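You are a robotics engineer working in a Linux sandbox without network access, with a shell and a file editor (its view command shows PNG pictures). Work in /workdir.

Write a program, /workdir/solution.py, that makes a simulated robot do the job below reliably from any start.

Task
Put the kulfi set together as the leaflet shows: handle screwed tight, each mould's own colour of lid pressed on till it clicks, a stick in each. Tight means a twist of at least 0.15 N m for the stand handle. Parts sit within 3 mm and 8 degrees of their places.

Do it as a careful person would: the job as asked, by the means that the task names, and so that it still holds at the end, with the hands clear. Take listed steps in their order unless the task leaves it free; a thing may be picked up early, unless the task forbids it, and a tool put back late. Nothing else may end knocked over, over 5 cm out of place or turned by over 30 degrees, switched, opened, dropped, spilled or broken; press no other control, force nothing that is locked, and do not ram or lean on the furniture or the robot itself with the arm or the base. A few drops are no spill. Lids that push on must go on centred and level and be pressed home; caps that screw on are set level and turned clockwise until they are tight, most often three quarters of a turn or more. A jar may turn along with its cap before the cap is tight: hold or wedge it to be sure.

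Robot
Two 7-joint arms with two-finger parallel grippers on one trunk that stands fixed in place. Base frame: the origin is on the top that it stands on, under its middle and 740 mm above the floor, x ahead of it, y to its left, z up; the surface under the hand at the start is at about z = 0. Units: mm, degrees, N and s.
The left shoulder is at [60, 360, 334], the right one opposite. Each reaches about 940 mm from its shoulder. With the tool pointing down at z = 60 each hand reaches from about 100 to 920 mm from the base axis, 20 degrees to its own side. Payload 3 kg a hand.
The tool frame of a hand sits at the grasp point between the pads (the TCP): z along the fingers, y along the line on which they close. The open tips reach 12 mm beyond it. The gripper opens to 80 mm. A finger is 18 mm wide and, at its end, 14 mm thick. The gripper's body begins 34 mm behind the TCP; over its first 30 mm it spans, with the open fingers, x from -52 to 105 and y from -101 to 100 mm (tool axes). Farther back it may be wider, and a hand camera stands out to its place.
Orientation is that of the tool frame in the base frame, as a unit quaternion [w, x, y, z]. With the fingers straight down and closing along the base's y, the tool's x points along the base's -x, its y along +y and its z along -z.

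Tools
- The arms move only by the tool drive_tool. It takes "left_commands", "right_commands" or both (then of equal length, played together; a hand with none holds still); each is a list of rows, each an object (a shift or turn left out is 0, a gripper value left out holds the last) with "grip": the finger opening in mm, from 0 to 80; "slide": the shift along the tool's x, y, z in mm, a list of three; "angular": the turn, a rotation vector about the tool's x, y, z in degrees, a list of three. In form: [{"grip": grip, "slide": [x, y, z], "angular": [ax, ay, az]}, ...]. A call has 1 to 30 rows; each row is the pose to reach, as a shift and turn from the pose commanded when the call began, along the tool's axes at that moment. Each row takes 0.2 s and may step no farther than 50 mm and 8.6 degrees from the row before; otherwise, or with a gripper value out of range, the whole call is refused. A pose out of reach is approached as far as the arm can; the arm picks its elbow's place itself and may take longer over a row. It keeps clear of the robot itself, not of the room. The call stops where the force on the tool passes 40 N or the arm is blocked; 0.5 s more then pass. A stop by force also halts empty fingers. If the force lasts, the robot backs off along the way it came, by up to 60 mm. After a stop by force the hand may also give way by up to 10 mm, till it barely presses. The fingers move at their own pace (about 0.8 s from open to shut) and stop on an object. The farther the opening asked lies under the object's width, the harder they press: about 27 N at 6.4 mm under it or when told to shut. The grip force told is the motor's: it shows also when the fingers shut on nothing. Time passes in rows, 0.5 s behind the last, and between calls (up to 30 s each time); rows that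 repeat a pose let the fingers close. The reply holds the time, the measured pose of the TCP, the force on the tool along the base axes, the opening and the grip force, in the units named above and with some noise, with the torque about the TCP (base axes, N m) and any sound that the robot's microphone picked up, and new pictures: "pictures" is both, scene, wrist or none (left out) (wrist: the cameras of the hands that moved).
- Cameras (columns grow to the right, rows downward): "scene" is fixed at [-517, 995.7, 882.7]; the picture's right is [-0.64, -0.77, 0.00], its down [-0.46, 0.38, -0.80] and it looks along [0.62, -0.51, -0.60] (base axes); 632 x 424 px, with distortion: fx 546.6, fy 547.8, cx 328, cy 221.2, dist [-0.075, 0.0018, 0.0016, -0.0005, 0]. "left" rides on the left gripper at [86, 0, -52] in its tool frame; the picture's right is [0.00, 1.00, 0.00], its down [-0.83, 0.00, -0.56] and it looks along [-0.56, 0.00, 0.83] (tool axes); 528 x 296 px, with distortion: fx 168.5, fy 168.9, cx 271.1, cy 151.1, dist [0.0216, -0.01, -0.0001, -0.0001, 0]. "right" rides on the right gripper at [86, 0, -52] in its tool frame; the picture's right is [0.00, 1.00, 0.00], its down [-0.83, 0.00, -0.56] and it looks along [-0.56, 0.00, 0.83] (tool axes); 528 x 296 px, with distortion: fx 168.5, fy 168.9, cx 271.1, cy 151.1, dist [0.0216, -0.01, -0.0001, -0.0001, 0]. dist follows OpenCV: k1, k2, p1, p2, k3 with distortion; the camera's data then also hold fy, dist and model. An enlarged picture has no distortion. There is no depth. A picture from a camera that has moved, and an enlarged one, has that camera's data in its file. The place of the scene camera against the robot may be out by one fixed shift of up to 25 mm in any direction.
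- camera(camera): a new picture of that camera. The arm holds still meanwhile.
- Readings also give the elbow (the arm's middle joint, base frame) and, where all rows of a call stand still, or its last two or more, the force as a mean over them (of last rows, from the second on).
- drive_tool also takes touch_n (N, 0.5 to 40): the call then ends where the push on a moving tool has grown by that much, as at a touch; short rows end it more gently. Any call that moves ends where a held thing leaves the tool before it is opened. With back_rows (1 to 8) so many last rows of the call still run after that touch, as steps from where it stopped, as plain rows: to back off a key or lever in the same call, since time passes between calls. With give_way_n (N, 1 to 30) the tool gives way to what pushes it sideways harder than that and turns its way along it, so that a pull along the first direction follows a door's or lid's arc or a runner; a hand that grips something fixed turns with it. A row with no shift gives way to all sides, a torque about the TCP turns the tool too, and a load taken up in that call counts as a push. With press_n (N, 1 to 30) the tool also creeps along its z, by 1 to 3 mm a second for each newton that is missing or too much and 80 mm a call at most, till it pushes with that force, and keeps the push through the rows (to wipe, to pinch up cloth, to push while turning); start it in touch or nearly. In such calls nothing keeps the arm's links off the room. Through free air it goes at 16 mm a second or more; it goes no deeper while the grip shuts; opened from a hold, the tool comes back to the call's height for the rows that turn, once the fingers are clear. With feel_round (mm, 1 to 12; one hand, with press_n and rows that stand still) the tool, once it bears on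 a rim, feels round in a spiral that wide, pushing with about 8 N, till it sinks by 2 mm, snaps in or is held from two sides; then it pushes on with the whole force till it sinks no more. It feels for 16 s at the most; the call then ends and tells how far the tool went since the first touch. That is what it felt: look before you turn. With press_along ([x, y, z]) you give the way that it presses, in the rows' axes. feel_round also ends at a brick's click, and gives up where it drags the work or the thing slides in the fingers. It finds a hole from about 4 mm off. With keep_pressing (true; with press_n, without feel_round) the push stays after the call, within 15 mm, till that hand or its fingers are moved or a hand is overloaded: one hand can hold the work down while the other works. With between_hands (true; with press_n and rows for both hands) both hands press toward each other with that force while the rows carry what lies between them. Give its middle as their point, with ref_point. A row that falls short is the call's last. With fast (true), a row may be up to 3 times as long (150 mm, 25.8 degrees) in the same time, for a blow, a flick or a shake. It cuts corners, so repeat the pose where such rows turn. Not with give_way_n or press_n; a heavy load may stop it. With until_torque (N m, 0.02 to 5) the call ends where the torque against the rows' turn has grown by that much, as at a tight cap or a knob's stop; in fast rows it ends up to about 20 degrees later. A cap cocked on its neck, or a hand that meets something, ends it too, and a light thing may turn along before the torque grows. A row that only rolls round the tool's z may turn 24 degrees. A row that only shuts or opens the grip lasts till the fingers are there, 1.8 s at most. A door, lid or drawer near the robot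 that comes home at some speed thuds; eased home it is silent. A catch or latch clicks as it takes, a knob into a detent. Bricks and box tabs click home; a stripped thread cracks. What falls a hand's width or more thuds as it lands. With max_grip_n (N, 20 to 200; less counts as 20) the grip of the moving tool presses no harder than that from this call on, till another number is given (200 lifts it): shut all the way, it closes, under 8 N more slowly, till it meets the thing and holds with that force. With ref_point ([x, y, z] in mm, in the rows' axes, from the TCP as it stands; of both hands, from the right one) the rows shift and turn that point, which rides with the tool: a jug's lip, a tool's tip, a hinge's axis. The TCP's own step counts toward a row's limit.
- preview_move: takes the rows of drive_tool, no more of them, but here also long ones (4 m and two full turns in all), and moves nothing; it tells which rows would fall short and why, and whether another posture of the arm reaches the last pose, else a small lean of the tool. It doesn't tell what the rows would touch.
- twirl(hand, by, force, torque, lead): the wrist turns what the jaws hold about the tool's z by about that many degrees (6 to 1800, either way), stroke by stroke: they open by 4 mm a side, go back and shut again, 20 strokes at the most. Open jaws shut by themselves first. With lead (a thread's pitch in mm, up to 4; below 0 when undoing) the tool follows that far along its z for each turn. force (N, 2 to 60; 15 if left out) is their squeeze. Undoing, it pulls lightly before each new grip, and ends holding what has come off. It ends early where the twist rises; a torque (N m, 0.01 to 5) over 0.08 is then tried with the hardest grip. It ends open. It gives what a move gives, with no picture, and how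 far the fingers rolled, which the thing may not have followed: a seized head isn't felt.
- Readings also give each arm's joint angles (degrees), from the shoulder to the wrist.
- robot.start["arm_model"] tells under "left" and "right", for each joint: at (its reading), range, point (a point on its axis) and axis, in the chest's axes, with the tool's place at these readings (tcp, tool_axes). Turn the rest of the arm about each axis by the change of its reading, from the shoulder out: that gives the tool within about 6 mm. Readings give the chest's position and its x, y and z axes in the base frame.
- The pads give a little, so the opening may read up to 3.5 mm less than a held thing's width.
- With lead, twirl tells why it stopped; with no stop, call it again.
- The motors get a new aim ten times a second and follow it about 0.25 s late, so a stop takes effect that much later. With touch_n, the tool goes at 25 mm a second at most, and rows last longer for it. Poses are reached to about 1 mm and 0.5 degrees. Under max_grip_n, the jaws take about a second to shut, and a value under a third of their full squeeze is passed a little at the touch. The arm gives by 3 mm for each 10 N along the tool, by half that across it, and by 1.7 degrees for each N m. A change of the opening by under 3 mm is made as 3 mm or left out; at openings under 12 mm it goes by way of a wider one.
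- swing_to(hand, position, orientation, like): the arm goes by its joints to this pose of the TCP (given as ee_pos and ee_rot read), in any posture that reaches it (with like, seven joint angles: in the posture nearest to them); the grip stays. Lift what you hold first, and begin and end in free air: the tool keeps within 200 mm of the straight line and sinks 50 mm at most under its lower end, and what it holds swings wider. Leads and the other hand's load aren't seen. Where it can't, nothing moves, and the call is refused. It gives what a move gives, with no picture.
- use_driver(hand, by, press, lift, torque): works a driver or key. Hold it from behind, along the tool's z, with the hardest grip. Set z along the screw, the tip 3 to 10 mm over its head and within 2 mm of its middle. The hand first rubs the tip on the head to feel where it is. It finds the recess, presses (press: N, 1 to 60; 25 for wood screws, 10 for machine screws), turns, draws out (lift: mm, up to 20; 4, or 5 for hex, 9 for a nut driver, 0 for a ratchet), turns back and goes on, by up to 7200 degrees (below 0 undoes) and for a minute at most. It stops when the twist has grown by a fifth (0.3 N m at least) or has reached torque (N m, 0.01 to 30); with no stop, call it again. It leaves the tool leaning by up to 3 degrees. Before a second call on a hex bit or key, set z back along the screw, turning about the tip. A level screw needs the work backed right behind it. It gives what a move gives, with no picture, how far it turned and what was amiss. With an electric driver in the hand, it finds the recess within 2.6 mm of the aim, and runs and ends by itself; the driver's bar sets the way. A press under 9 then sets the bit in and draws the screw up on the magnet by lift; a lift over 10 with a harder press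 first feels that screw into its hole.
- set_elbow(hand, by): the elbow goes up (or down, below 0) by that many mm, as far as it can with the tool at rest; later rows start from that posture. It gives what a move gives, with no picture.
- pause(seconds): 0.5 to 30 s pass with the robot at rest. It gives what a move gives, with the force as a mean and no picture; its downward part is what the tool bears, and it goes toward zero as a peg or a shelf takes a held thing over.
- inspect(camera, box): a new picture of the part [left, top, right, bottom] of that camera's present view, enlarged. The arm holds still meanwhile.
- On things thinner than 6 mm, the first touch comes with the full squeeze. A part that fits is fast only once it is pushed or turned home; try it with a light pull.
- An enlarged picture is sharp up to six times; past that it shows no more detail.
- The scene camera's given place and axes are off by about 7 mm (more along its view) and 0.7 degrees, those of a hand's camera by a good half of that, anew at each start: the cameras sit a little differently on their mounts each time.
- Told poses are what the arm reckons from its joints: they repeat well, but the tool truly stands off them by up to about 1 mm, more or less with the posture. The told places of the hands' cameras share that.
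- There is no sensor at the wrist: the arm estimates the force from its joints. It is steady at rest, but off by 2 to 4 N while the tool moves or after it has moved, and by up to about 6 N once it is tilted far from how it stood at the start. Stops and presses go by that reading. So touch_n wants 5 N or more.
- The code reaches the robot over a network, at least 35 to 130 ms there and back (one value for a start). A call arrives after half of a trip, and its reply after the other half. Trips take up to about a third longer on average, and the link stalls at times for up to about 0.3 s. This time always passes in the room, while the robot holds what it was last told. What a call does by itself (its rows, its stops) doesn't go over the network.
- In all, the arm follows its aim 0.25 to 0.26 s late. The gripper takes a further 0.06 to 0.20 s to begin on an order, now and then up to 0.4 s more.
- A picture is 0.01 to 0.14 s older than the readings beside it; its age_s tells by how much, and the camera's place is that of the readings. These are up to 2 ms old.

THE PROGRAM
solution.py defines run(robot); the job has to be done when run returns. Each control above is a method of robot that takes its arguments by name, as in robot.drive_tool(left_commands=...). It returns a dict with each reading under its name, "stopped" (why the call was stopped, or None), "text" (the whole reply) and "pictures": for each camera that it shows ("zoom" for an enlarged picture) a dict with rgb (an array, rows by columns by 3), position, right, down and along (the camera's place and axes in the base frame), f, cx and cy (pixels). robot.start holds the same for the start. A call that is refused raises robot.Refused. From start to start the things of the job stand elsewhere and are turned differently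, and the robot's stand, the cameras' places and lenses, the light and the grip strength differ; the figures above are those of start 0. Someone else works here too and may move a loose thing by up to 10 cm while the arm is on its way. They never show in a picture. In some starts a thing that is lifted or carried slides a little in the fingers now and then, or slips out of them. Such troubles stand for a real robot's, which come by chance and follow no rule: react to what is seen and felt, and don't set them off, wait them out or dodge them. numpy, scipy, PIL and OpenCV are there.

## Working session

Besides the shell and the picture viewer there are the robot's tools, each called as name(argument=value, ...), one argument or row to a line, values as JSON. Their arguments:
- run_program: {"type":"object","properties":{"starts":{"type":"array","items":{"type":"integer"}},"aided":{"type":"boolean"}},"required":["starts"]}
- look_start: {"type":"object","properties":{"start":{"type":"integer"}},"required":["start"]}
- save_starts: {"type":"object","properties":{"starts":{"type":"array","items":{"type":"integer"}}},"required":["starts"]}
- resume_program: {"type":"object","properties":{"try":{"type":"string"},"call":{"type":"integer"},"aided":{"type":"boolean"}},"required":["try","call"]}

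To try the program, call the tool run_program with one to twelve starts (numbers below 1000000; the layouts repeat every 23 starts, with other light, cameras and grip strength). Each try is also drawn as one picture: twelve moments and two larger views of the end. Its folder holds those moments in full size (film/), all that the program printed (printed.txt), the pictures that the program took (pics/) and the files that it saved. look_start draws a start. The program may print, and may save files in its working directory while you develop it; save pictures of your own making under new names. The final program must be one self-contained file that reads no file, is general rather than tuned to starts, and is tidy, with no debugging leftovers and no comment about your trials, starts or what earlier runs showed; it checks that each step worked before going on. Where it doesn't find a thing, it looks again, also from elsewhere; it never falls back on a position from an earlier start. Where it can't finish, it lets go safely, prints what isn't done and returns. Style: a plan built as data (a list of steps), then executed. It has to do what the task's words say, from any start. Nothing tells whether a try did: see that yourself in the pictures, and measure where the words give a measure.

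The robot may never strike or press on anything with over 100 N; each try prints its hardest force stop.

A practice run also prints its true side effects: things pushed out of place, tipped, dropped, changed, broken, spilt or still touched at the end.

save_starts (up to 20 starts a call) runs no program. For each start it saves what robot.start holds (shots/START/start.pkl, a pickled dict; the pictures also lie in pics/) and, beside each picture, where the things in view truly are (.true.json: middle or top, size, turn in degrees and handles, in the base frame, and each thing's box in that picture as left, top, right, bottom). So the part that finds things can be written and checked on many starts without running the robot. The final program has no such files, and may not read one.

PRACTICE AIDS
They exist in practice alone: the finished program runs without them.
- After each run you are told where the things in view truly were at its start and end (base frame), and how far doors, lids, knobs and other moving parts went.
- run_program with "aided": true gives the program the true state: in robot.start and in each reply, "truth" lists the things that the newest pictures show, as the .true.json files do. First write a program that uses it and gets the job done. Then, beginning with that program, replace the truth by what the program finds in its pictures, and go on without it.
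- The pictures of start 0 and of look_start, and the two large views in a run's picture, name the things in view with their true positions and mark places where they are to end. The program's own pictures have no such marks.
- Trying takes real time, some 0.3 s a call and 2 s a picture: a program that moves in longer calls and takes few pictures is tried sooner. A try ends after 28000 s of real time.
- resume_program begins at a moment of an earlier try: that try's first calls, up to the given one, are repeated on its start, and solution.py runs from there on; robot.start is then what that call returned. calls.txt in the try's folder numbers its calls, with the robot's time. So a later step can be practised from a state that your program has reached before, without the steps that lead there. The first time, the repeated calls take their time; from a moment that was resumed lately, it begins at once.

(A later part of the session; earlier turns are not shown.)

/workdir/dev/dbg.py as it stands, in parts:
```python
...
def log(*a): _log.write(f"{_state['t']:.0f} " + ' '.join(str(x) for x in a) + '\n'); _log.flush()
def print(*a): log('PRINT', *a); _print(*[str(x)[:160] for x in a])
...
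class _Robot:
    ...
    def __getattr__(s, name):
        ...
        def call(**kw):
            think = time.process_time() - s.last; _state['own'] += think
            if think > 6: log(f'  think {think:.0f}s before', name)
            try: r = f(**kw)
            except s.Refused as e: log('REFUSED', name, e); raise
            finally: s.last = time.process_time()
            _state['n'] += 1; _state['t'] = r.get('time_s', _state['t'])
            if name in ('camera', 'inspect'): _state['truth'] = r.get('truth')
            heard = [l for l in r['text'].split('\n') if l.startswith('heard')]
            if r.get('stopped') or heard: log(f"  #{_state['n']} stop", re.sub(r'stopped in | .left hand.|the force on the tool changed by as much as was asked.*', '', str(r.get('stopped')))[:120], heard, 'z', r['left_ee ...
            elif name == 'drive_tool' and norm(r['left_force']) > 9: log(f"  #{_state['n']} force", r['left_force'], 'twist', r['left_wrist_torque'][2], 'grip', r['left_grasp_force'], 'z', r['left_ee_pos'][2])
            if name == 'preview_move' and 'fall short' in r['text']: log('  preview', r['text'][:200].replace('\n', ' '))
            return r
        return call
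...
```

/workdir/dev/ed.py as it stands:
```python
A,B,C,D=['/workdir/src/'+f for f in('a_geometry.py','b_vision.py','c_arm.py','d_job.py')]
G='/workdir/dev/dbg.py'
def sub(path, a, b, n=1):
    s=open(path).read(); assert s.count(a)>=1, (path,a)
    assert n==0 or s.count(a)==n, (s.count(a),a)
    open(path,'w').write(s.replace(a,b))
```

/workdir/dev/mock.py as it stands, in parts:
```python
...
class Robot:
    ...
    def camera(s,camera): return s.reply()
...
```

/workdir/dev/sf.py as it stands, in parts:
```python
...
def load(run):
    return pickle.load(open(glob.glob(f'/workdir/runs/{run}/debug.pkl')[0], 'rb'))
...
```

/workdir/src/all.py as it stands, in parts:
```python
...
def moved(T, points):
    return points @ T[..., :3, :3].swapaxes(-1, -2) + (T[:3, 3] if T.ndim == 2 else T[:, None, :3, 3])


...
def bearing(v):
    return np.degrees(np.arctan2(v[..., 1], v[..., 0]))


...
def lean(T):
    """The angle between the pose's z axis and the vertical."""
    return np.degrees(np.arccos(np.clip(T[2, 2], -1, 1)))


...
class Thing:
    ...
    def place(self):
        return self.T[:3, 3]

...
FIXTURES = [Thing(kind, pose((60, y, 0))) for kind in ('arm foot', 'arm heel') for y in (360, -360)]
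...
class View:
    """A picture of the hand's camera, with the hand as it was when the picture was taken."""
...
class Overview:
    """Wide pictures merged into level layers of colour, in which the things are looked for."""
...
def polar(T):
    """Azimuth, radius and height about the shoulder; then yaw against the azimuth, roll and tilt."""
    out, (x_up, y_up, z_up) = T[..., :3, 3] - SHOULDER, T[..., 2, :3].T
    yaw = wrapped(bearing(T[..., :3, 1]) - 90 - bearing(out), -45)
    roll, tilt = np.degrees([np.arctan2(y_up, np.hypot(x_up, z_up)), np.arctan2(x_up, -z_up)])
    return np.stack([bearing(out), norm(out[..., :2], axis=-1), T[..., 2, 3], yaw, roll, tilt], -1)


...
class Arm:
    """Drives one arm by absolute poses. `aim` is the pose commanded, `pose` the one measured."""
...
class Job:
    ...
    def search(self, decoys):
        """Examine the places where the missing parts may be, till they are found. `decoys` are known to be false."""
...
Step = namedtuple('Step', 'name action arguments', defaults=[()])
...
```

```bash
cd /workdir && dev/lg 025_start2 1290 1990 200 | grep -v -E 'preview| go ' | cut -c1-190 | head -150
```

```text
1293 #848 stop row 13: z 109.3 F [0.0, 1.2, -1.1] gap 12.9
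1293 descend 1.7
1295 #849 stop row 9: ['heard: snap'] z 107.5 F [0.1, 1.7, 0.7] gap 12.9
1297 STEP #851 press a green lid on mould 5 cpu 99
1304 fit133 #856 green lid q=0.72 d=[1.3 0.8 0 ] [0 0 0.] 
1308 #858 stop row 12: z 25.6 F [-1.3, -0.3, -0.1] gap 25.8
1308 descend 0.6
1311 take_hold green lid [277 -20 10] lean 0 gap 13.0 moves 0
1316 DROP green lid [380 265 184] lean 0
1317 PRINT press a green lid on mould 5: dropped
1347 check_stock 9 missing {('lid', 'green'): 1} l-(656,-5) bw(-48,153) bw(393,209) ly(174,93)
1364 fit134 #901 green lid q=0.43 d=[1.9 0.6 -3.4] [12.6 -9 0 ] 
1364 fit135 #901 green lid q=0.66 d=[1.8 0 -4.1] [9.9 9.2 0 ] 
1364 fit136 #901 green lid q=0.24 d=[-0.2 0.2 4.3] [-3.1 -3.3 0 ] 
1364 fit137 #901 green lid q=0.27 d=[0.4 0.4 -4.4] [5.3 -9 0 ] 
1364 fit138 #901 green lid q=0.19 d=[0.9 0 3.4] [2.4 5.1 0 ] 
1364 fit139 #901 green lid q=0.27 d=[0.4 -0.2 -3.5] [-6.5 -6.5 0 ] 
1364 fit140 #901 green lid q=0.21 d=[0 0.4 3.2] [6.5 -7.8 0 ] 
1364 fit141 #901 green lid q=0.26 d=[0.2 0.6 -3.8] [3.6 -1.2 0 ] 
1364 fit142 #901 green lid q=0.18 d=[1.5 -1.1 2.8] [0.4 8.9 0 ] 
1364 identify3 green lid [378 264 96] lean 19 4 views -> green lid [379 264 93] lean 0
1375 fit143 #904 holder q=0.68 d=[0.1 -0.2 -0.1] [0 0 0.1] | err [-0.6 -0.9 0.9] tilt 0/0 yaw -0.1
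1375 STEP #904 press a green lid on mould 5 cpu 111
1380 fit144 #908 green lid q=0.72 d=[0.3 0.1 -0.1] [0 0 -0.1] 
1385 #910 stop row 12: z 108.0 F [-1.3, 1.6, 1.1] gap 25.8
1385 descend -0.2
1387 take_hold green lid [380 265 93] lean 0 gap 12.6 moves 0
1392 fit145 #917 green lid q=0.67 d=[0.6 0.3 0.7] [0 1.4 0 ] 
1392 fit146 #918 green mould q=0.78 d=[0 -0.3 0.2] [0 0 0.] | err [-0.2 -0.7 0.9] tilt 0/0
1398 #921 stop row 13: z 108.9 F [-0.1, 0.8, 2.1] gap 12.6
1398 descend 1.4
1400 #922 stop row 8: ['heard: snap'] z 107.3 F [-0.6, 0.1, 0.6] gap 12.6
1403 STEP #924 press a yellow lid on mould 6 cpu 113
1409 fit147 #929 yellow lid q=0.88 d=[1.6 -2.4 0 ] [0 0 -0.] 
1414 descend -1.9
1417 take_hold yellow lid [176 91 10] lean 0 gap 43.6 moves 1
1418 fit148 #935 yellow lid q=0.78 d=[0.1 0.1 0.1] [0 0.9 0 ] 
1426 #939 stop row 17: z 16.1 F [-0.8, 0.1, -0.2] gap 43.6
1426 descend 0.2
1429 set_down yellow lid [213 -9 10] lean 0
1433 fit149 #946 yellow lid q=0.76 d=[0.2 -0.1 0 ] [0 0 0.] 
1438 #948 stop row 12: z 25.1 F [-0.7, 1.2, 1.0] gap 25.6
1438 descend 0.1
1440 take_hold yellow lid [213 -9 10] lean 0 gap 12.6 moves 0
1447 fit150 #955 yellow lid q=0.56 d=[0.7 -0.3 0.6] [-0.4 0.9 0 ] 
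1447 fit151 #956 yellow mould q=0.75 d=[0 0 -0.] [0 0 0.] | err [0 0.1 0.8] tilt 0/0
1454 #959 stop row 14: z 108.7 F [-1.0, 1.7, 1.2] gap 12.6
1454 descend 0.9
1456 #960 stop row 8: ['heard: snap'] z 107.3 F [0.0, 1.1, 1.2] gap 12.6
1458 STEP #962 put a stick in lid 1 cpu 115
1466 fit152 #967 stick q=0.81 d=[-0.5 -4 0 ] [0 0 0.] | err [-1.7 0.3 -0.5] tilt 0/0
1473 descend -1.2
1475 take_hold stick [-132 131 66] lean 0 gap 5.5 moves 0
1486 fit153 #977 stick q=0.35 d=[0.4 -0.5 -4.3] [-0.2 -0.1 0 ] | err [-1.1 -1.7 -3.9] tilt 0/0
1486 fit154 #978 pink lid q=0.69 d=[-0.5 0.3 -0.1] [0 0 0.] | err [-0.6 -0.1 0.9] tilt 0/0
1494 DROP stick [352 172 103] lean 0
1495 PRINT put a stick in lid 1: dropped
1524 check_stock 10 missing {('stick', 'wood'): 1} l-(656,-5) bw(-48,153) bw(393,209)
1542 fit155 #1018 stick q=0.65 d=[0 -0.9 0.1] [-1.9 -0.4 0 ] | err [-0.2 -0.3 1.1] tilt 2/2
1542 fit156 #1018 stick q=0.48 d=[-1.7 1.9 2.5] [0.9 -3 0 ] | err [15.9 -8.6 4.2] tilt 2/161
1542 fit157 #1018 stick q=0.33 d=[0 1.5 0 ] [0.9 -0.9 0 ] 
1542 identify4 stick [353 172 74] lean 0 4 views -> stick [353 171 74] lean 2
1550 fit158 #1021 holder q=0.70 d=[0.2 0.1 0 ] [0 0 -0.1] | err [-0.4 0.2 0.8] tilt 0/0 yaw -0.2
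1550 STEP #1021 put a stick in lid 1 cpu 124
1558 fit159 #1025 stick q=0.66 d=[-0.2 -0.1 -0.1] [0 0 1.1] | err [-0.4 -0.4 1 ] tilt 2/2
1564 descend -1.5
1566 take_hold stick [353 171 74] lean 2 gap 5.4 moves 0
1572 fit160 #1033 stick q=0.24 d=[0.1 -0.2 1.3] [0 0.1 0 ] | err [-0.3 0 3.1] tilt 0/0
1572 fit161 #1034 pink lid q=0.69 d=[0.4 -1.4 -0.1] [0 0 0.] | err [-0.1 -0.3 0.8] tilt 0/0
1583 descend 10.7
1586 fit162 #1041 stick q=0.75 d=[0.2 -0.2 0 ] [1.2 -1.4 0 ] | err [0.6 -0.1 0.7] tilt 0/2
1586 STEP #1041 put a stick in lid 2 cpu 126
1594 fit163 #1046 stick q=0.86 d=[-0.5 -4.4 0 ] [0 0 -0.] | err [-2.4 -1 -0.5] tilt 0/0
1601 descend -1.8
1603 take_hold stick [-98 138 66] lean 0 gap 5.5 moves 0
1614 fit164 #1055 stick q=0.60 d=[0.2 -0.1 -3.5] [-0.1 -0.1 0 ] | err [0.9 -1.3 -3.7] tilt 0/0
1614 fit165 #1056 green lid q=0.71 d=[1.1 0.3 -0.1] [0 0 -0.] 
1624 descend 19.2
1626 fit166 #1062 stick q=0.66 d=[-0.3 0.4 -0.1] [0.2 -0.1 0 ] | err [0 -0.4 0.8] tilt 0/0
1626 STEP #1062 put a stick in lid 3 cpu 128
1636 fit167 #1071 stick q=0.83 d=[-1 -4 -0.] [0 0 -0.] | err [-2.6 -0.5 -0.5] tilt 0/0
1643 descend -1.3
1645 take_hold stick [-66 145 66] lean 0 gap 5.4 moves 0
1649 DROP stick [-65 146 137] lean 0
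1650 PRINT put a stick in lid 3: dropped
1676 check_stock 11 missing {('stick', 'wood'): 1} l-(656,-5) bw(-48,153) bw(394,209)
1694 fit168 #1114 stick q=0.07 d=[-2.1 1.3 -2.8] [-1.2 -2.1 0 ] 
1694 fit169 #1114 stick q=0.10 d=[-0.6 -1.9 2.3] [-1.9 1 0 ] 
1694 identify5 stick [447 193 74] lean 0 4 views -> None
1716 fit170 #1125 stick q=0.26 d=[1.5 -2 -1.6] [1.7 -2 0 ] | err [2.3 3.8 -2.1] tilt 3/3
1716 fit171 #1125 stick q=0.28 d=[-1.8 1.3 -2 ] [1.1 0.8 0 ] 
1716 fit172 #1125 stick q=0.22 d=[-1.4 0.5 -2 ] [-1.1 -1.3 0 ] 
1716 fit173 #1125 stick q=0.38 d=[-1.7 0.1 -4.2] [0.3 2.7 0 ] | err [1.6 -12.2 3.3] tilt 3/11
1716 fit174 #1125 stick q=0.18 d=[0.8 -1.8 1.3] [0.8 -0.5 0 ] 
1716 identify6 stick [-65 149 66] lean 0 3 views -> stick [-63 132 70] lean 11
1723 fit175 #1132 holder q=0.74 d=[-0.2 -0.2 0 ] [0 0 0.] | err [-0.6 0 0.9] tilt 0/0 yaw -0.2
1723 STEP #1132 put a stick in lid 3 cpu 141
1732 fit176 #1136 stick q=0.36 d=[-0.4 0.5 0 ] [0 0 -1.8] | err [1.2 -11.7 3.3] tilt 3/11
1738 descend -1.2
1741 take_hold stick [-64 132 70] lean 11 gap 5.5 moves 0
1752 fit177 #1145 stick q=0.48 d=[-0.1 0.5 -3.5] [0.3 -0.3 0 ] | err [4.4 -3.8 -1.4] tilt 3/0
1752 fit178 #1146 yellow lid q=0.86 d=[-0.1 0 0 ] [0 0 -0.] 
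1757 #1149 stop row 11: z 201.0 F [-0.2, 0.5, 1.4] gap 5.4
1757 descend 81.4
1762 fit179 #1154 stick q=0.45 d=[0.3 0.4 0.3] [-0.4 0.1 0 ] | err [4.7 -3.8 -1.3] tilt 4/1
1762 fit180 #1155 yellow lid q=0.82 d=[0.1 0.1 0 ] [0 0 0.] 
1768 #1158 stop row 11: z 201.0 F [0.3, -0.3, 1.3] gap 5.4
1768 descend 81.7
1773 fit181 #1163 stick q=0.48 d=[-0.9 0.4 -4.4] [-0.1 0.6 0 ] | err [4.3 -3.9 -5.6] tilt 4/0
1773 fit182 #1164 yellow lid q=0.91 d=[0.2 0 0 ] [0 0 0.] 
1779 #1167 stop row 11: z 207.3 F [-1.6, -0.1, 1.6] gap 5.4
1779 descend 83.5
1784 fit183 #1172 stick q=0.51 d=[-0.6 0.2 6.8] [-0.3 0.5 0 ] | err [3.5 -2.9 1.7] tilt 4/1
1784 fit184 #1173 yellow lid q=0.88 d=[0 -0.1 0 ] [0 0 -0.] 
1790 #1176 stop row 11: z 201.3 F [0.5, 0.0, 0.6] gap 5.4
1790 descend 84.3
1795 fit185 #1181 stick q=0.42 d=[-0.7 0.1 -3.9] [0 0 -0.] | err [3 -2.9 -2.5] tilt 5/0
1795 fit186 #1182 yellow lid q=0.84 d=[0.1 -0.1 0 ] [0 0 -0.] 
1801 #1185 stop row 11: z 206.0 F [-1.9, -0.6, -0.3] gap 5.4
1801 descend 85.1
1806 fit187 #1190 stick q=0.53 d=[0 -0.1 5 ] [0 0.3 0 ] | err [3.1 -3.3 2 ] tilt 5/0
1806 fit188 #1191 yellow lid q=0.85 d=[-0.1 -0.4 0 ] [0 0 -0.] 
1812 #1194 stop row 11: z 200.9 F [-0.2, -0.5, 0.2] gap 5.4
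1812 descend 85.0
1815 fit189 #1198 stick q=0.42 d=[0 -0.1 -5.2] [-0.1 -0.3 0 ] | err [3.6 -3.5 -2.7] tilt 5/0
1826 #1203 stop row 18: z 106.8 F [0.5, 0.1, 1.8] gap 5.4
1826 descend -3.0
1828 set_down stick [456 351 62] lean 0
1852 check_stock 12 missing {} l-(656,-5) bw(-39,135) bw(393,209)
1859 fit190 #1229 holder q=0.68 d=[0.1 0.3 0.1] [0 0 -0.] | err [-0.4 0.3 0.9] tilt 0/0 yaw -0.2
1859 STEP #1229 put a stick in lid 3 cpu 148
1865 fit191 #1233 stick q=0.17 d=[0.8 7 0 ] [0 0 -0.] 
1865 PRINT put a stick in lid 3: the stick is not where it was
1889 check_stock 13 missing {('stick', 'wood'): 1} l-(656,-5) bw(-39,135) bw(394,209)
1907 fit192 #1266 stick q=0.69 d=[-0.8 -2.3 0.2] [0 0.1 0 ] | err [0.6 -0.2 2 ] tilt 90/90
1907 fit193 #1266 stick q=0.70 d=[-1.3 0.9 0 ] [-0.2 -0.6 0 ] | err [0.7 -0.2 2 ] tilt 90/90
1907 identify7 stick [521 334 6] lean 90 4 views -> stick [522 336 3] lean 90
1913 fit194 #1269 holder q=0.67 d=[-0.2 0 0 ] [0 0 -0.] | err [-0.6 0.3 0.9] tilt 0/0 yaw -0.2
1913 STEP #1269 put a stick in lid 3 cpu 157
1921 fit195 #1274 stick q=0.81 d=[0.1 0.5 0.5] [0 0 0.1] | err [0.7 0.2 0.5] tilt 90/90
1925 descend -0.4
1928 take_hold stick [522 336 3] lean 90 gap 4.8 moves 0
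1938 fit196 #1283 stick q=0.18 d=[-0.5 0 1.1] [0.1 0.1 0 ] | err [0.1 -0.4 1.2] tilt 1/0
1938 fit197 #1284 yellow lid q=0.81 d=[0.3 -0.2 -0.5] [0.2 -0.1 0 ] 
1948 descend 17.7
1951 fit198 #1291 stick q=0.50 d=[-0.2 1.3 -1.5] [4.8 -2.8 0 ] | err [1.7 2.1 -1.1] tilt 0/6
1951 STEP #1291 put a stick in lid 4 cpu 159
1964 fit199 #1300 stick q=0.44 d=[0 -2.9 0 ] [0 0 -0.] | err [-2.4 0.7 -0.5] tilt 0/0
1970 descend -0.7
1973 take_hold stick [-22 136 66] lean 0 gap 5.0 moves 0
```

```bash
cd /workdir && dev/lg 025_start2 1973 3990 200 | grep -v -E 'preview|go \[.* 320 ' | cut -c1-190 | head -90; dev/lg 025_start2 0 3990 400 | grep preview | sed -E 's/.*\(row [0-9]+: //; s/short by [0-9.]+ mm and [0-9.]+ degrees//' | cut -c1-100 | sort | uniq -c
```

```text
1973 take_hold stick [-22 136 66] lean 0 gap 5.0 moves 0
1986 go [-16 390 116 29 0 54] cost 6.5 rise 17.6 e626
1986 fit200 #1309 stick q=0.61 d=[-1.3 0.5 2.3] [-0.4 0.3 0 ] | err [0.4 0.1 2.5] tilt 0/0
1986 fit201 #1310 pink lid q=0.00 d=[0 0 -0.] [0 0 -0.] 
1986 fit202 #1311 holder q=0.92 d=[0 0 -0.] [0 0 0.2] | err [-0.6 0.3 0.9] tilt 0/0 yaw -0.0
1996 descend 17.8
1999 fit203 #1318 stick q=0.60 d=[1.5 -0.1 -0.1] [1.1 -2.2 0 ] | err [2 1.5 1 ] tilt 1/2
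1999 STEP #1318 put a stick in lid 5 cpu 161
2008 go [-103 220 108 -29 0 27] cost 192.9 e571
2009 fit204 #1323 stick q=0.35 d=[-5.9 -3 0 ] [0 0 0.] | err [-5 0.6 -0.5] tilt 3/0
2016 descend 6.0
2016 PRINT put a stick in lid 5: the fingers met something over the stick
2022 PRINT put a stick in lid 5: the arm could not look round
2048 check_stock 14 missing {('stick', 'wood'): 1} l-(656,-5) bw(-39,135) bw(393,209)
2058 go [-17 318 209 0 0 0] cost 0.1 e632
2061 go [-15 324 209 -52 0 0] cost 0.5 e644
2065 go [-14 343 209 -127 0 0] cost 1.5 e655
2065 fit205 #1368 stick q=0.05 d=[0.7 -1.2 -0.3] [1.2 0.2 0 ] 
2065 identify8 stick [380 264 74] lean 0 4 views -> None
2072 go [-85 262 173 52 0 45] cost 6.0 e639
2081 go [-115 243 192 -58 0 30] cost 3.1 e607
2081 fit206 #1375 stick q=0.48 d=[-2.3 -1.5 -3.7] [1.2 0.9 0 ] | err [-1.1 1.6 -4.2] tilt 3/2
2081 fit207 #1375 stick q=0.34 d=[-1.6 -0.2 2.3] [2.5 2.8 0 ] | err [-1.8 -19.5 -8.1] tilt 3/167
2081 fit208 #1375 stick q=0.28 d=[2 0.5 2.5] [2.4 -2.1 0 ] 
2081 fit209 #1375 stick q=0.32 d=[-2.6 1.4 -1.1] [1.3 1.1 0 ] | err [12.1 -18.2 -2.9] tilt 3/144
2081 fit210 #1375 stick q=0.30 d=[0.5 2.3 -0.2] [-2.5 2.3 0 ] 
2081 identify9 stick [11 146 66] lean 0 2 views -> stick [9 144 62] lean 0
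2088 go [-24 360 163 -30 0 0] cost 5.4 rise 3.4 e661
2088 fit211 #1379 holder q=0.89 d=[0.4 -0.1 0 ] [0 0 0.] | err [-0.3 -0.8 1 ] tilt 0/0 yaw -0.0
2088 STEP #1379 put a stick in lid 5 cpu 172
2098 go [-103 222 104 -29 0 27] cost 12.4 e609
2100 fit212 #1384 stick q=0.35 d=[-3.8 12.5 -0.1] [0 0 0.] | err [-4.9 14.1 -4.6] tilt 3/0
2107 descend -1.7
2109 PRINT put a stick in lid 5: the fingers missed the stick
2132 check_stock 15 missing {('stick', 'wood'): 1} l-(656,-5) bw(-39,135) bw(394,209)
2139 go [-18 321 209 31 0 0] cost 0.5 e648
2142 go [-17 318 209 0 0 0] cost 0.1 e649
2145 go [-15 324 209 -52 0 0] cost 0.5 e651
2149 go [-14 343 209 -127 0 0] cost 1.5 e652
2149 fit213 #1421 stick q=0.06 d=[0.6 -2.2 1 ] [1.3 0.3 0 ] 
2149 identify10 stick [380 264 74] lean 0 4 views -> None
2156 go [-86 264 169 53 0 45] cost 6.0 e658
2164 go [-105 241 197 -18 0 15] cost 13.5 e618
2172 go [-121 263 169 -52 0 45] cost 4.3 e652
2172 fit214 #1433 stick q=0.26 d=[1.7 0.9 -3.7] [1.8 0 0 ] | err [8.4 2.9 -8.2] tilt 4/2
2172 fit215 #1433 stick q=0.21 d=[-0.1 -1.7 -1.3] [-0.8 2.6 0 ] | err [-0.3 -11.6 14.9] tilt 3/150
2172 fit216 #1433 stick q=0.39 d=[-2.3 1.1 2.6] [-0.9 -1 0 ] 
2172 fit217 #1433 stick q=0.22 d=[1.5 -2.2 2.3] [1.4 0.2 0 ] | err [13.3 -15.7 -8.1] tilt 4/124
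2172 fit218 #1433 stick q=0.21 d=[-0.3 -1.4 -1.3] [-1.7 -1 0 ] | err [2.7 -17 -5.6] tilt 3/22
2172 identify11 stick [9 144 62] lean 0 3 views -> stick [30 123 39] lean 89
2181 go [-28 367 160 -86 0 15] cost 7.5 rise 7.7 e660
2181 fit219 #1447 holder q=0.79 d=[0 -0.5 0.1] [0 0 -0.1] | err [-0.3 -1.3 1.1] tilt 0/0 yaw -0.2
2181 STEP #1447 put a stick in lid 5 cpu 184
2187 go [-87 230 40 97 12 53] cost 30.1 rise 11.8 e650
2190 fit220 #1451 stick q=0.35 d=[-6 -1.2 0 ] [0 0 -0.2] 
2194 descend -1.5
2196 PRINT put a stick in lid 5: the fingers missed the stick
2224 check_stock 16 missing {('stick', 'wood'): 1} l-(656,-5) bw(-39,135) bw(394,209)
2232 go [-18 321 209 31 0 0] cost 0.5 e623
2234 go [-17 319 209 0 0 0] cost 0.1 e633
2237 go [-15 324 209 -52 0 0] cost 0.5 e644
2241 go [-15 343 209 -127 0 0] cost 1.5 e655
2241 fit221 #1489 stick q=0.06 d=[2 -2.3 -1.5] [1.6 1.1 0 ] 
2241 identify12 stick [380 264 74] lean 0 4 views -> None
2248 go [-81 280 146 54 0 45] cost 4.5 e651
2259 go [-117 253 146 -70 0 45] cost 4.5 e651
2259 fit222 #1497 stick q=0.24 d=[-0.6 -0.8 0.3] [-0.1 -0.6 0 ] 
2259 fit223 #1497 stick q=0.16 d=[-1.6 1.6 0 ] [-1.1 -1.6 0 ] 
2259 fit224 #1497 stick q=0.18 d=[0.7 -0.1 2.6] [-0.2 0.6 0 ] 
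2259 fit225 #1497 stick q=0.39 d=[0.1 0.4 -4.9] [-0.2 0.2 0 ] 
2259 fit226 #1497 stick q=0.20 d=[-1.3 -0.8 -0.5] [-0.2 0.9 0 ] 
2259 identify13 stick [30 123 39] lean 89 2 views -> stick [14 170 74] lean 29
2271 go [-24 360 163 0 0 0] cost 5.3 rise 3.4 e660
2271 fit227 #1501 holder q=0.66 d=[-0.4 0.4 0 ] [0 0 -0.1] | err [-0.7 -0.9 1.1] tilt 0/0 yaw -0.2
2271 STEP #1501 put a stick in lid 5 cpu 195
2281 go [-103 198 80 -84 -21 42] cost 28.7 e658
2284 fit228 #1507 stick q=0.46 d=[-1.6 -1 0.1] [0 0 0.5] 
2287 #1509 stop row 5: z 133.9 F [2.6, 0.4, -1.8] gap 18.3
2287 descend 53.8
2287 PRINT put a stick in lid 5: the fingers met something over the stick
2313 check_stock 17 missing {('stick', 'wood'): 1} l-(656,-5) bw(-39,135) bw(393,209)
2327 go [-103 233 266 46 0 15] cost 3.9 e561
2335 go [-108 238 266 -18 0 15] cost 1.4 e596
2338 go [-119 243 256 -58 0 30] cost 3.1 e607
2338 fit229 #1544 stick q=0.09 d=[-2.1 -1.1 1.2] [-1.7 0.7 0 ] 
2338 fit230 #1544 stick q=0.18 d=[-0.1 -1.7 2.4] [-0.2 -0.7 0 ] 
2338 fit231 #1544 stick q=0.22 d=[-1.5 1.1 -0.3] [-0.6 1.8 0 ] 
2338 fit232 #1544 stick q=0.10 d=[-1.9 -1.5 -1.9] [-2 -0.4 0 ] 
2338 fit233 #1544 stick q=0.18 d=[-0.7 1.5 -2.1] [1.1 1.1 0 ] 
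2338 identify14 stick [-3 149 131] lean 136 3 views -> None
      1 1364 think 6s before preview_move
      1 937 think 7s before preview_move
      1 joint 3 at its end (1 is at the shoulder); ; another posture of the arm rea
      1 joint 3 at its end (1 is at the shoulder); ; another posture of the arm reaches the last pose)
      1 the arm would meet the robot's body; ; 
      2 the arm would meet the robot's body; ; anot
      2 the arm would meet the robot's body; ; anoth
      2 the arm would meet the robot's body; ; another 
      2 the arm would meet the robot's body; ; another post
      1 the arm would meet the robot's body; ; another postu
      3 the arm would meet the robot's body; ; another posture 
      4 the arm would meet the robot's body; ; another posture o
      1 the arm would meet the robot's body; ; another posture of
      1 the arm would meet the robot's body; ; another posture of 
      2 the arm would meet the robot's body; ; another posture of t
      1 the arm would meet the robot's body; ; another posture of th
      4 the arm would meet the robot's body; ; another posture of the
      4 the arm would meet the robot's body; ; another posture of the 
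      4 the arm would meet the robot's body; ; another posture of the arm
      2 the arm would meet the robot's body; ; another posture of the arm 
      3 the arm would meet the robot's body; ; another posture of the arm r
      4 the arm would meet the robot's body; ; another posture of the arm rea
      3 the arm would meet the robot's body; ; another posture of the arm reac
      1 the arm would meet the robot's body; ; another posture of the arm reach
      3 the arm would meet the robot's body; ; another posture of the arm reaches 
      1 the arm would meet the robot's body; ; another posture of the arm reaches t
      1 the arm would meet the robot's body; ; another posture of the arm reaches th
      5 the arm would meet the robot's body; ; another posture of the arm reaches the
      2 the arm would meet the robot's body; ; another posture of the arm reaches the 
      3 the arm would meet the robot's body; ; another posture of the arm reaches the l
      1 the arm would meet the robot's body; ; another posture of the arm reaches the las
      1 the arm would meet the robot's body; ; another posture of the arm reaches the last pose
     22 the arm would meet the robot's body; ; another posture of the arm reaches the last pose)
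      1 the arm would meet the robot's body; ; no clear posture reaches the las
      1 the arm would meet the robot's body; ; no clear posture reaches the last p
      1 the arm would meet the robot's body; ; no clear posture reaches the last po
      4 the arm would meet the robot's body; ; no clear posture reaches the last pose from here; it does wit
      1 the arm would meet the robot's body; short by 55.0 mm and 0.0 degre
      2 the arm would meet the robot's body; short by 56.0 mm and 0.0 degre
      1 the arm would meet the robot's body; short by 62.0 mm and 0.0 degree
```

```bash
cd /workdir && grep -n -E 'PRINT' runs/025_start2/log.txt | cut -c1-150 | head -14; python3 -c "
import pickle,numpy as np
s=pickle.load(open('shots/0/start.pkl','rb'))
import pprint; pprint.pprint(s['arm_model']['left'],width=200)"
```

```text
108:336 PRINT stand a pink mould in seat 1: the stand is not where it was
112:350 PRINT stand a pink mould in seat 1: dropped
144:443 PRINT stand a green mould in seat 2: dropped
197:585 PRINT stand a pink mould in seat 4: dropped
251:723 PRINT stand a yellow mould in seat 6: there is no way there
308:889 PRINT press a green lid on mould 2: dropped
357:1000 PRINT press a yellow lid on mould 3: dropped
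432:1215 PRINT press a pink lid on mould 4: dropped
466:1317 PRINT press a green lid on mould 5: dropped
535:1495 PRINT put a stick in lid 1: dropped
583:1650 PRINT put a stick in lid 3: dropped
648:1813 PRINT put a stick in lid 3: the stick does not go into its place
666:1865 PRINT put a stick in lid 3: the stick is not where it was
711:2016 PRINT put a stick in lid 5: the fingers met something over the stick
{'at': [-31.03, -25.32, 2.47, 152.81, 1.34, 52.58, -29.61],
 'axis': [[0.0, 0.0, -1.0], [-0.5154, 0.8569, 0.0], [0.3664, 0.2204, -0.904], [-0.4816, 0.8762, 0.0184], [-0.6897, -0.3919, 0.6089], [-0.4941, 0.8694, -0.0001], [0.0012, 0.0009, 1.0]],
 'point': [[60.0, 360.0, 0.0], [60.0, 360.0, 0.0], [-55.8, 290.3, 285.7], [9.9, 325.7, 320.9], [319.3, 499.3, 152.6], [319.3, 499.3, 152.6], [395.7, 542.7, 45.4]],
 'range': [[-164.0, 164.0], [-99.0, 99.0], [-164.0, 164.0], [6.0, 174.0], [-164.0, 164.0], [-33.0, 179.0], [-209.0, 119.0]],
 'slides': [False, False, False, False, False, False, False],
 'tcp': [395.6, 542.6, -54.6],
 'tool_axes': [[-1.0, 0.0, 0.0012], [0.0, 1.0, -0.0009], [-0.0012, -0.0009, -1.0]]}
```

```bash
cd /workdir && dev/lg 025_start2 300 352 200; dev/lg 025_start2 690 790 200; cat dev/sf.py; python3 - <<'E'
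import json,glob,numpy as np
for n in range(23):
    f=glob.glob(f'/workdir/shots/{n}/**/*scene*.true.json',recursive=True)
    L=json.load(open(f[0]))
    L=L if isinstance(L,list) else L.get('things',L)
    S=[t for t in L if 'stick'==t['name'].split()[-1]]
    P=np.array([t.get('centre',t.get('middle')) for t in S])
    if len(P):
        d=P[:,:2]-(60,360); print(n,len(S),P.mean(0).round(), 'az',np.degrees(np.arctan2(d[:,1],d[:,0])).round()[[0,-1]],'r',np.hypot(*d.T).round()[[0,-1]])
    else: print(n,'none')
E
```

```text
305 go [-23 385 149 68 0 0] cost 0.0 e654
305 fit22 #175 holder q=0.86 d=[1.8 0.8 -0.1] [0 0 -2.8] | err [-1.1 -0.4 1.4] tilt 0/0 yaw -0.5
309 #178 force [-7.0, 2.7, 20.5] twist 0.01 grip 25.0 z 148.9
312 #179 stop row 6: the torque grew by the amount asked z 147.6 F [-2.5, 0.3, 1.7] gap 28.6
314 turn_handle firm True turned 1479
317 go [-23 386 149 67 0 0] cost 0.0 e655
317 fit23 #185 holder q=0.85 d=[0.6 0.4 -0.1] [0 0 1.1] | err [-0.5 0 1.2] tilt 0/0 yaw -0.4
317 STEP #185 stand a pink mould in seat 1 cpu 22
322 go [5 564 80 -5 0 -9] cost 186.2 e607
322 fit24 #189 pink mould q=0.67 d=[-8.8 5.9 0.5] [0 0 -0.] | err [1.2 -0.1 0 ] tilt 0/0
328 descend -1.6
331 take_hold pink mould [612 420 43] lean 0 gap 37.4 moves 0
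336 go [-31 369 86 28 0 -9] cost 5.3 e650
336 fit25 #197 pink mould q=0.59 d=[-0.4 0.3 1.1] [-0.6 -0.4 0 ] | err [0.5 -0.2 0.9] tilt 1/1
336 fit26 #198 holder q=0.09 d=[-4.1 -1.8 0 ] [0 0 3.7] | err [18.4 -1.9 1.2] tilt 0/0 yaw 5.2
336 PRINT stand a pink mould in seat 1: the stand is not where it was
339 fit27 #201 pink mould q=0.65 d=[-0.7 0.1 0.1] [0 -0.3 0 ] | err [0.5 0 1.5] tilt 1/1
345 go [-50 352 78 -42 1 -8] cost 1.3 e610
349 DROP pink mould [285 90 48] lean 0
350 PRINT stand a pink mould in seat 1: dropped
352 fit28 #209 pink mould q=0.57 d=[-0.3 -0.9 -4.2] [-0.3 -0.1 0 ] | err [-0.8 -1.4 1 ] tilt 0/0
693 #441 stop row 22: z 86.2 F [0.2, -0.2, 1.9] gap 37.2
693 descend 0.3
696 fit61 #444 green mould q=0.79 d=[-0.9 0.7 0.3] [0.2 0.1 0 ] | err [0.5 -0.4 0.9] tilt 0/0
696 STEP #444 stand a yellow mould in seat 6 cpu 50
702 go [13 471 84 -13 0 36] cost 198.1 e573
703 fit62 #450 yellow mould q=0.78 d=[-0.9 2.4 0.5] [0 0 -0.] | err [0.1 -0.6 0 ] tilt 0/0
709 descend -1.6
711 take_hold yellow mould [518 467 43] lean 0 gap 37.5 moves 0
718 go [-26 310 90 -100 0 36] cost 13.6 e624
718 fit63 #458 yellow mould q=0.32 d=[3.5 -0.2 -4.3] [-0.3 -2.9 0 ] | err [-3.3 -5.5 -4 ] tilt 0/3
718 fit64 #459 yellow mould q=0.58 d=[1.4 -0.3 -2.9] [0 -9.1 0 ] | err [-4.6 -7.5 -2.2] tilt 0/9
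718 fit65 #460 yellow mould q=0.59 d=[0 -0.2 0.2] [0 0 -0.] | err [-4.7 -7.4 -1.9] tilt 0/9
718 fit66 #461 yellow mould q=0.59 d=[0.1 0 -0.1] [0 -0.1 0 ] | err [-4.8 -7.6 -2 ] tilt 0/9
718 fit67 #462 holder q=0.87 d=[-0.3 -0.7 -0.2] [0 0 -0.1] | err [-0.5 -0.6 0.9] tilt 0/0 yaw -0.4
723 go [-26 310 93 -94 0 45] cost 13.8 e615
723 fit68 #465 yellow mould q=0.52 d=[-0.2 -0.1 0.3] [-0.3 1.8 0 ] | err [-3.3 -6.3 -2.4] tilt 9/2
723 fit69 #466 yellow mould q=0.45 d=[-1.4 0.4 9.5] [-0.3 16.6 0 ] | err [3.2 4.2 8.4] tilt 9/16
723 fit70 #467 yellow mould q=0.78 d=[2 -0.7 -5.5] [-0.6 -7.7 0 ] | err [-0.9 -1 1.5] tilt 9/9
723 fit71 #468 yellow mould q=0.71 d=[0.1 0.1 -0.1] [0.1 0.3 0 ] | err [-0.7 -0.9 1.4] tilt 9/9
723 fit72 #469 holder q=0.86 d=[0 0.2 -0.1] [0 0 0.1] | err [-0.5 -0.4 0.8] tilt 0/0 yaw -0.3
723 PRINT stand a yellow mould in seat 6: there is no way there
727 fit73 #472 yellow mould q=0.75 d=[0 0.4 -0.1] [-0.1 -0.2 0 ] | err [-0.8 -0.9 1.3] tilt 9/9
734 go [1 396 83 0 1 36] cost 3.4 e583
739 #476 stop row 17: z 83.9 F [-1.5, -0.6, 2.0] gap 37.5
739 descend 1.0
741 set_down yellow mould [456 369 42] lean 0
747 go [70 340 320 0 0 35] cost 0.0 e658
752 go [30 400 320 0 0 15] cost 0.0 e650
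754 go [5 340 320 0 0 38] cost 0.0 e648
760 go [-40 400 320 0 0 15] cost 0.0 e658
762 go [-62 340 320 0 0 35] cost 0.0 e657
766 go [-62 340 320 -70 0 20] cost 0.0 e636
766 check_stock 5 missing {} l-(656,-5) bw(-48,153) bw(393,209) lp(54,81) ly(174,93) ly(99,-126) lp(186,177) lg(276,-21) lg(177,-78) my(456,369)
773 go [-25 359 162 0 0 0] cost 5.1 e660
773 fit74 #503 holder q=0.70 d=[0.7 0.6 0.1] [0 0 0.1] | err [0.2 0.2 0.9] tilt 0/0 yaw -0.3
773 STEP #503 stand a yellow mould in seat 6 cpu 58
777 go [1 396 80 -1 0 27] cost 18.5 e635
778 fit75 #507 yellow mould q=0.81 d=[-0.7 1.3 0.6] [0 0 -0.] | err [1.3 0.3 0.1] tilt 0/0
784 descend -2.2
787 take_hold yellow mould [455 370 43] lean 0 gap 37.6 moves 0
"""sf.py out cols size run:k[,k..] ...  -> overlay of fits (before: red, after: green)"""
import sys, pickle, glob, time, numpy as np, cv2
sys.path.insert(0, '/workdir/src')
from all import *
np.set_printoptions(precision=1, suppress=True, linewidth=220)
def load(run):
    return pickle.load(open(glob.glob(f'/workdir/runs/{run}/debug.pkl')[0], 'rb'))
def mkview(f):
    v = View(f['picture'], np.eye(4), np.eye(4), f['gap'], f.get('table')); v.camera, v.hand = f['camera'], f['hand']; return v
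def overlay(v, things, others=(), sc=1.0, cols=((0, 0, 255), (0, 160, 0), (255, 0, 0), (255, 0, 255), (0, 0, 0))):
    im = cv2.resize(np.ascontiguousarray(v.picture['rgb'][..., ::-1]), None, fx=sc, fy=sc, interpolation=cv2.INTER_CUBIC)
    for col, th in zip(cols, things):
        p, n = v.outline(th, others)
        for u in v.project(p): cv2.circle(im, tuple(((u + .5) * sc * 16 - 8).round().astype(int)), 16 if col[1] else 10, col, -1, cv2.LINE_AA, 4)
    return im
def montage(ims, cols):
    h = max(i.shape[0] for i in ims); w = max(i.shape[1] for i in ims); M = np.zeros((-(-len(ims) // cols) * h, min(cols, len(ims)) * w, 3), np.uint8)
    for k, i in enumerate(ims): M[k // cols * h:k // cols * h + i.shape[0], k % cols * w:k % cols * w + i.shape[1]] = i
    return M
if __name__ == '__main__':
    ims = []; cols = int(sys.argv[2]); size = int(sys.argv[3])
    for a in sys.argv[4:]:
        run, ks = a.split(':'); D = load(run)
        for k in ks.split(','):
            f = D['fits'][int(k.rstrip('n'))]; kind, T, colour = f['thing']
            for w in f['views']:
                im = overlay(mkview(w), [] if k.endswith('n') else [Thing(kind, T, colour), Thing(kind, f['after'], colour)], [Thing(k, T) for k, T in f['others']], size / 528)
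                cv2.putText(im, f"{run}:{k} q={f['q']:.2f}", (3, 14), 0, 0.45, (0, 0, 0), 1); ims.append(im)
    cv2.imwrite(sys.argv[1], montage(ims, cols))
0 5 [ 90. 131.  67.] az [-74. -87.] r [169. 295.]
1 6 [140.  52.  67.] az [-67. -80.] r [244. 398.]
2 6 [-47. 150.  67.] az [ -97. -130.] r [193. 298.]
3 6 [178.  48.  67.] az [-61. -75.] r [260. 412.]
4 6 [170.  51.  67.] az [-59. -78.] r [267. 397.]
5 6 [178.  54.  67.] az [-65. -71.] r [246. 412.]
6 6 [ 136. -108.   67.] az [-76. -84.] r [396. 555.]
7 6 [142. -46.  67.] az [-78. -79.] r [330. 500.]
8 6 [ 140. -166.   67.] az [-85. -79.] r [452. 614.]
9 6 [179.  -0.  67.] az [-63. -77.] r [311. 454.]
10 6 [-12. 152.  67.] az [ -99. -114.] r [141. 302.]
11 6 [ 41. 173.  67.] az [ -70. -111.] r [150. 250.]
12 6 [120.  29.  67.] az [-83. -78.] r [253. 420.]
13 6 [ 126. -152.   67.] az [-86. -80.] r [436. 599.]
14 6 [ 104. -138.   67.] az [-83. -86.] r [416. 584.]
15 2 [  84. -215.   67.] az [-87. -88.] r [560. 591.]
16 6 [166.   3.  67.] az [-66. -78.] r [299. 449.]
17 6 [ 182. -110.   67.] az [-71. -78.] r [407. 565.]
18 6 [151.   5.  67.] az [-75. -76.] r [281. 451.]
19 6 [ 141. -110.   67.] az [-83. -78.] r [394. 560.]
20 6 [176.   6.  67.] az [-64. -77.] r [302. 449.]
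21 6 [110. -77.  67.] az [-81. -85.] r [356. 524.]
22 6 [166.  -8.  67.] az [-67. -78.] r [308. 461.]
```

```bash
cd /workdir && sed -n '183,199p' runs/025_start2/calls.txt; ls runs/025_start2/pics | head -60 | tr '\n' ' '; python3 dev/sf.py /tmp/a.png 3 520 025_start2:23,24,26,199,204,212
```

```text
183 316.5 s drive_tool
184 317.3 s swing_to
185 317.4 s inspect
186 318.3 s preview_move
187 321.5 s drive_tool
188 322.4 s drive_tool
189 322.5 s inspect
190 324.0 s drive_tool
191 328.4 s drive_tool
192 329.4 s drive_tool
193 330.8 s drive_tool
194 332.1 s drive_tool
195 332.5 s preview_move
196 336.1 s drive_tool
197 336.2 s inspect
198 336.4 s inspect
199 337.4 s drive_tool
000_left.json 000_left.png 000_right.json 000_right.png 000_scene.json 000_scene.png 007_left.json 007_left.png 011_left.json 011_left.png 014_left.json 014_left.png 018_left.json 018_left.png 022_left.json 022_left.png 026_left.json 026_left.png 030_zoom.json 030_zoom.png 033_zoom.json 033_zoom.png 037_zoom.json 037_zoom.png 040_zoom.json 040_zoom.png 044_zoom.json 044_zoom.png 048_zoom.json 048_zoom.png 051_zoom.json 051_zoom.png 056_zoom.json 056_zoom.png 066_zoom.json 066_zoom.png 078_zoom.json 078_zoom.png 081_zoom.json 081_zoom.png 086_zoom.json 086_zoom.png 099_zoom.json 099_zoom.png 1007_zoom.json 1007_zoom.png 1016_zoom.json 1016_zoom.png 1017_zoom.json 1017_zoom.png 1028_zoom.json 1028_zoom.png 1038_zoom.json 1038_zoom.png 1039_zoom.json 1039_zoom.png 104_zoom.json 104_zoom.png 1051_left.json 1051_left.png 
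```

View /tmp/a.png

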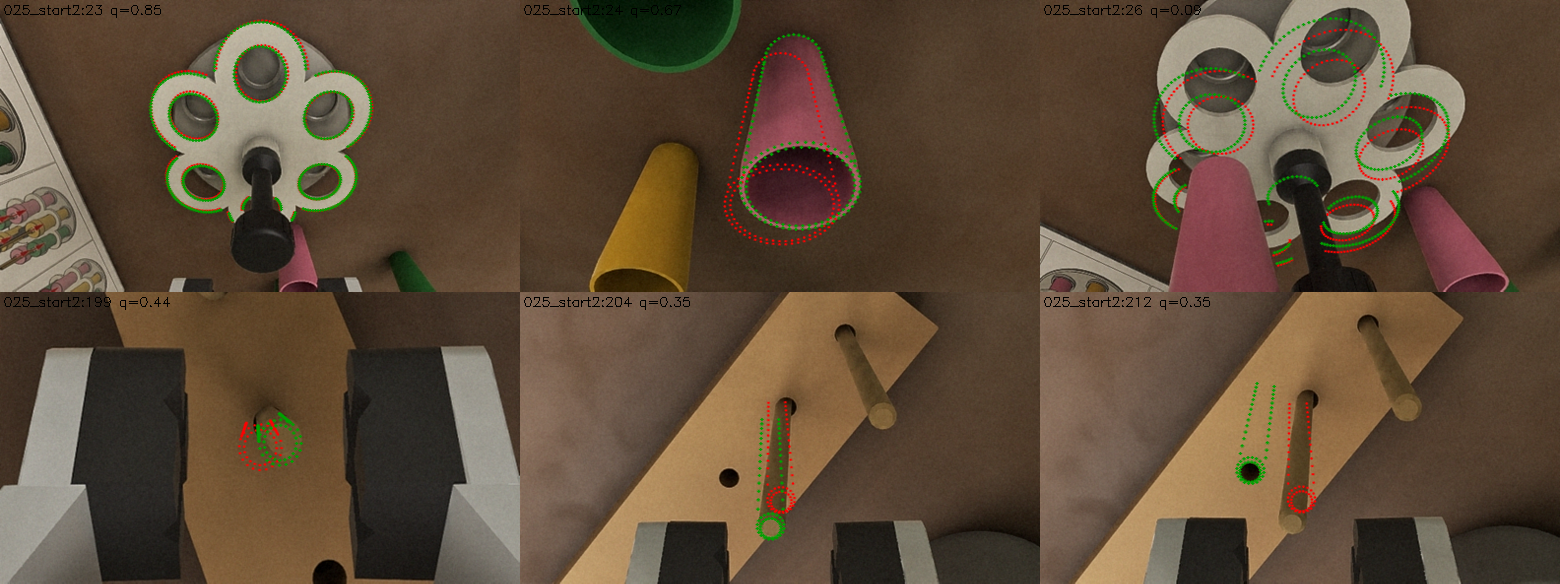

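```bash
cd /workdir && cat > dev/sc_resume.py <<'E'
# scenario: go on from a saved stock.  RESUME = (run, stock index, first step name)
def SCENARIO(plan):
    def restore(job):
        run, k, _ = RESUME
        St = pickle.load(open(f'/workdir/runs/{run}/debug.pkl', 'rb'))['stocks'][k]
        arm = job.arm; arm.mount = St['mount']
        job.overview = Overview([View(p, arm.mount, arm.in_hand, g) for p, g in St['views']]); arm.table = job.overview.table
        things = [Thing(*t) for t in St['things'][len(FIXTURES):]]
        job.leaflet, job.block, job.stand['base'] = things[:3]
        for t in things[3:]:
            off = t.place - job.stand['base'].place
            if norm(off[:2]) < 65 and t.place[2] > 4.5 and lean(t.T) < 10:
                seat = round(bearing(moved(inv(job.stand['holder'].T), t.place)) / 60) % 6 if 'holder' in job.stand else 0
                job.stand[t.kind if t.kind in ('holder', 'handle') else (t.kind, seat)] = t
            else: job.loose.append(t)
        job.calibrated = True
        log('restored', list(job.stand), [str(t) for t in job.loose])
    first = [s.name for s in plan].index(RESUME[2])
    return [Step('restore', restore)] + plan[first:]
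_Job_init = Job.__init__
def _init(job, robot):
    robot.start = robot.camera(camera='left'); _Job_init(job, robot)
Job.__init__ = _init
E
cat > /tmp/sc1.py <<'E'
RESUME = ('025_start11', 6, 'put a stick in lid 1')
TRIES = 1
_d = Arm.drive
def _drive(arm, path, **o):
    q0 = arm.joints; r = _d(arm, path, **o)
    log('drive', len(path), r, polar(arm.pose).round(), 'wanted', polar(path[-1]).round(), q0, arm.joints); return r
Arm.drive = _drive
_cf = Arm.can_follow
def _can(arm, path):
    r = _cf(arm, path); log('path', r, len(path), '\n', polar(np.array(path)).round()); return r
Arm.can_follow = _can
E
cat dev/sc_resume.py >> /tmp/sc1.py
python3 - <<'E'
import sys; sys.path.insert(0,'/workdir/dev')
from ed import *
sub(G, """            if name == 'preview_move' and 'fall short' in r['text']: log('  preview', r['text'][:200].replace('\\n', ' '))""",
"""            if name == 'preview_move' and 'fall short' in r['text']: log('  preview', re.sub(r'(, \\d+)+ ', ' ', r['text'])[20:260].replace('\\n', ' '))
            if name == 'drive_tool' and re.search('short|reach|body', r['text']): log('  text', r['text'][:400].replace('\\n', ' '))""")
E
dev/build 2 /tmp/sc1.py
```

```text
1687 src/all.py
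```

resume_program(
  try="025_start11",
  call=708,
  aided=true,
)

```text
start 11: the program crashed; ended at 1104 s after 1 calls; force stops 0; side effects: none; picture: runs/026_start11/film.png
truly, at the start (base frame, mm): kulfi stand base middle [356.0, 348.0, 37.0], turned -126.0 degrees; mould holder middle [459.0, 152.0, 11.0], turned -120.0 degrees; kulfi mould middle [412.0, 576.0, 43.0], turned -144.0 degrees; bamboo stick middle [112.0, 219.0, 67.0], turned -147.0 degrees; kulfi mould middle [460.0, 508.0, 43.0], turned -120.0 degrees; bamboo stick middle [84.0, 201.0, 67.0], turned -147.0 degrees; kulfi mould middle [564.0, 529.0, 43.0], turned -129.0 degrees; bamboo stick middle [55.0, 182.0, 67.0], turned -147.0 degrees; kulfi mould middle [710.0, 392.0, 43.0], turned -138.0 degrees; bamboo stick middle [26.0, 164.0, 67.0], turned -147.0 degrees; kulfi mould middle [618.0, 616.0, 43.0], turned -107.0 degrees; bamboo stick middle [-2.0, 146.0, 67.0], turned -147.0 degrees; kulfi mould middle [649.0, 465.0, 43.0], turned -102.0 degrees; bamboo stick middle [-31.0, 127.0, 67.0], turned -147.0 degrees; stand handle middle [490.0, 568.0, 44.0], turned -154.0 degrees; mould lid middle [215.0, 226.0, 10.0], turned -148.0 degrees
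truly, at the end (base frame, mm): kulfi stand base middle [447.0, 338.0, 37.0], turned -125.0 degrees; mould holder middle [447.0, 337.0, 55.0], turned -66.0 degrees; kulfi mould middle [479.0, 383.0, 49.0], turned 126.0 degrees; bamboo stick middle [112.0, 219.0, 67.0], turned -147.0 degrees; kulfi mould middle [423.0, 388.0, 49.0], turned -140.0 degrees; bamboo stick middle [84.0, 201.0, 67.0], turned -147.0 degrees; kulfi mould middle [391.0, 343.0, 49.0], turned 149.0 degrees; bamboo stick middle [55.0, 182.0, 67.0], turned -147.0 degrees; kulfi mould middle [413.0, 293.0, 49.0], turned -120.0 degrees; bamboo stick middle [26.0, 164.0, 67.0], turned -147.0 degrees; kulfi mould middle [469.0, 286.0, 49.0], turned -137.0 degrees; bamboo stick middle [-2.0, 146.0, 67.0], turned -147.0 degrees; kulfi mould middle [502.0, 331.0, 49.0], turned -66.0 degrees; bamboo stick middle [-31.0, 127.0, 67.0], turned -147.0 degrees; stand handle middle [447.0, 338.0, 110.0], turned -155.0 degrees; mould lid middle [413.0, 293.0, 91.0], turned 157.0 degrees
Traceback (most recent call last):
  File "solution.py", line 1800, in run
    try: _run(_Robot(robot))
         ~~~~^^^^^^^^^^^^^^^
  File "solution.py", line 1672, in run
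    job, to_do, failures = Job(robot), list(PLAN), 0
                           ~~~^^^^^^^
  File "solution.py", line 1721, in _init
    robot.start = robot.camera(camera='left'); _Job_init(job, robot)
                                               ~~~~~~~~~^^^^^^^^^^^^
  File "solution.py", line 1015, in __init__
    self.robot, self.arm = robot, Arm(robot, 'left')
                                  ~~~^^^^^^^^^^^^^^^
  File "solution.py", line 728, in __init__
    self.read(robot.start)
    ~~~~~~~~~^^^^^^^^^^^^^
  File "solution.py", line 734, in read
    w, x, y, z = reply[f'{self.side}_ee_rot']
                 ~~~~~^^^^^^^^^^^^^^^^^^^^^^^
KeyError: 'left_ee_rot'
```

```bash
cd /workdir && sed -i "s/robot.start = robot.camera(camera='left'); /robot.start = dict(robot.pause(seconds=0.5), pictures=robot.camera(camera='left')['pictures']); /" dev/sc_resume.py /tmp/sc1.py && sed -i "s/        r = f(\*\*kw)/        r = f(**kw)/" dev/dbg.py && dev/build 2 /tmp/sc1.py
```

```text
1687 src/all.py
```

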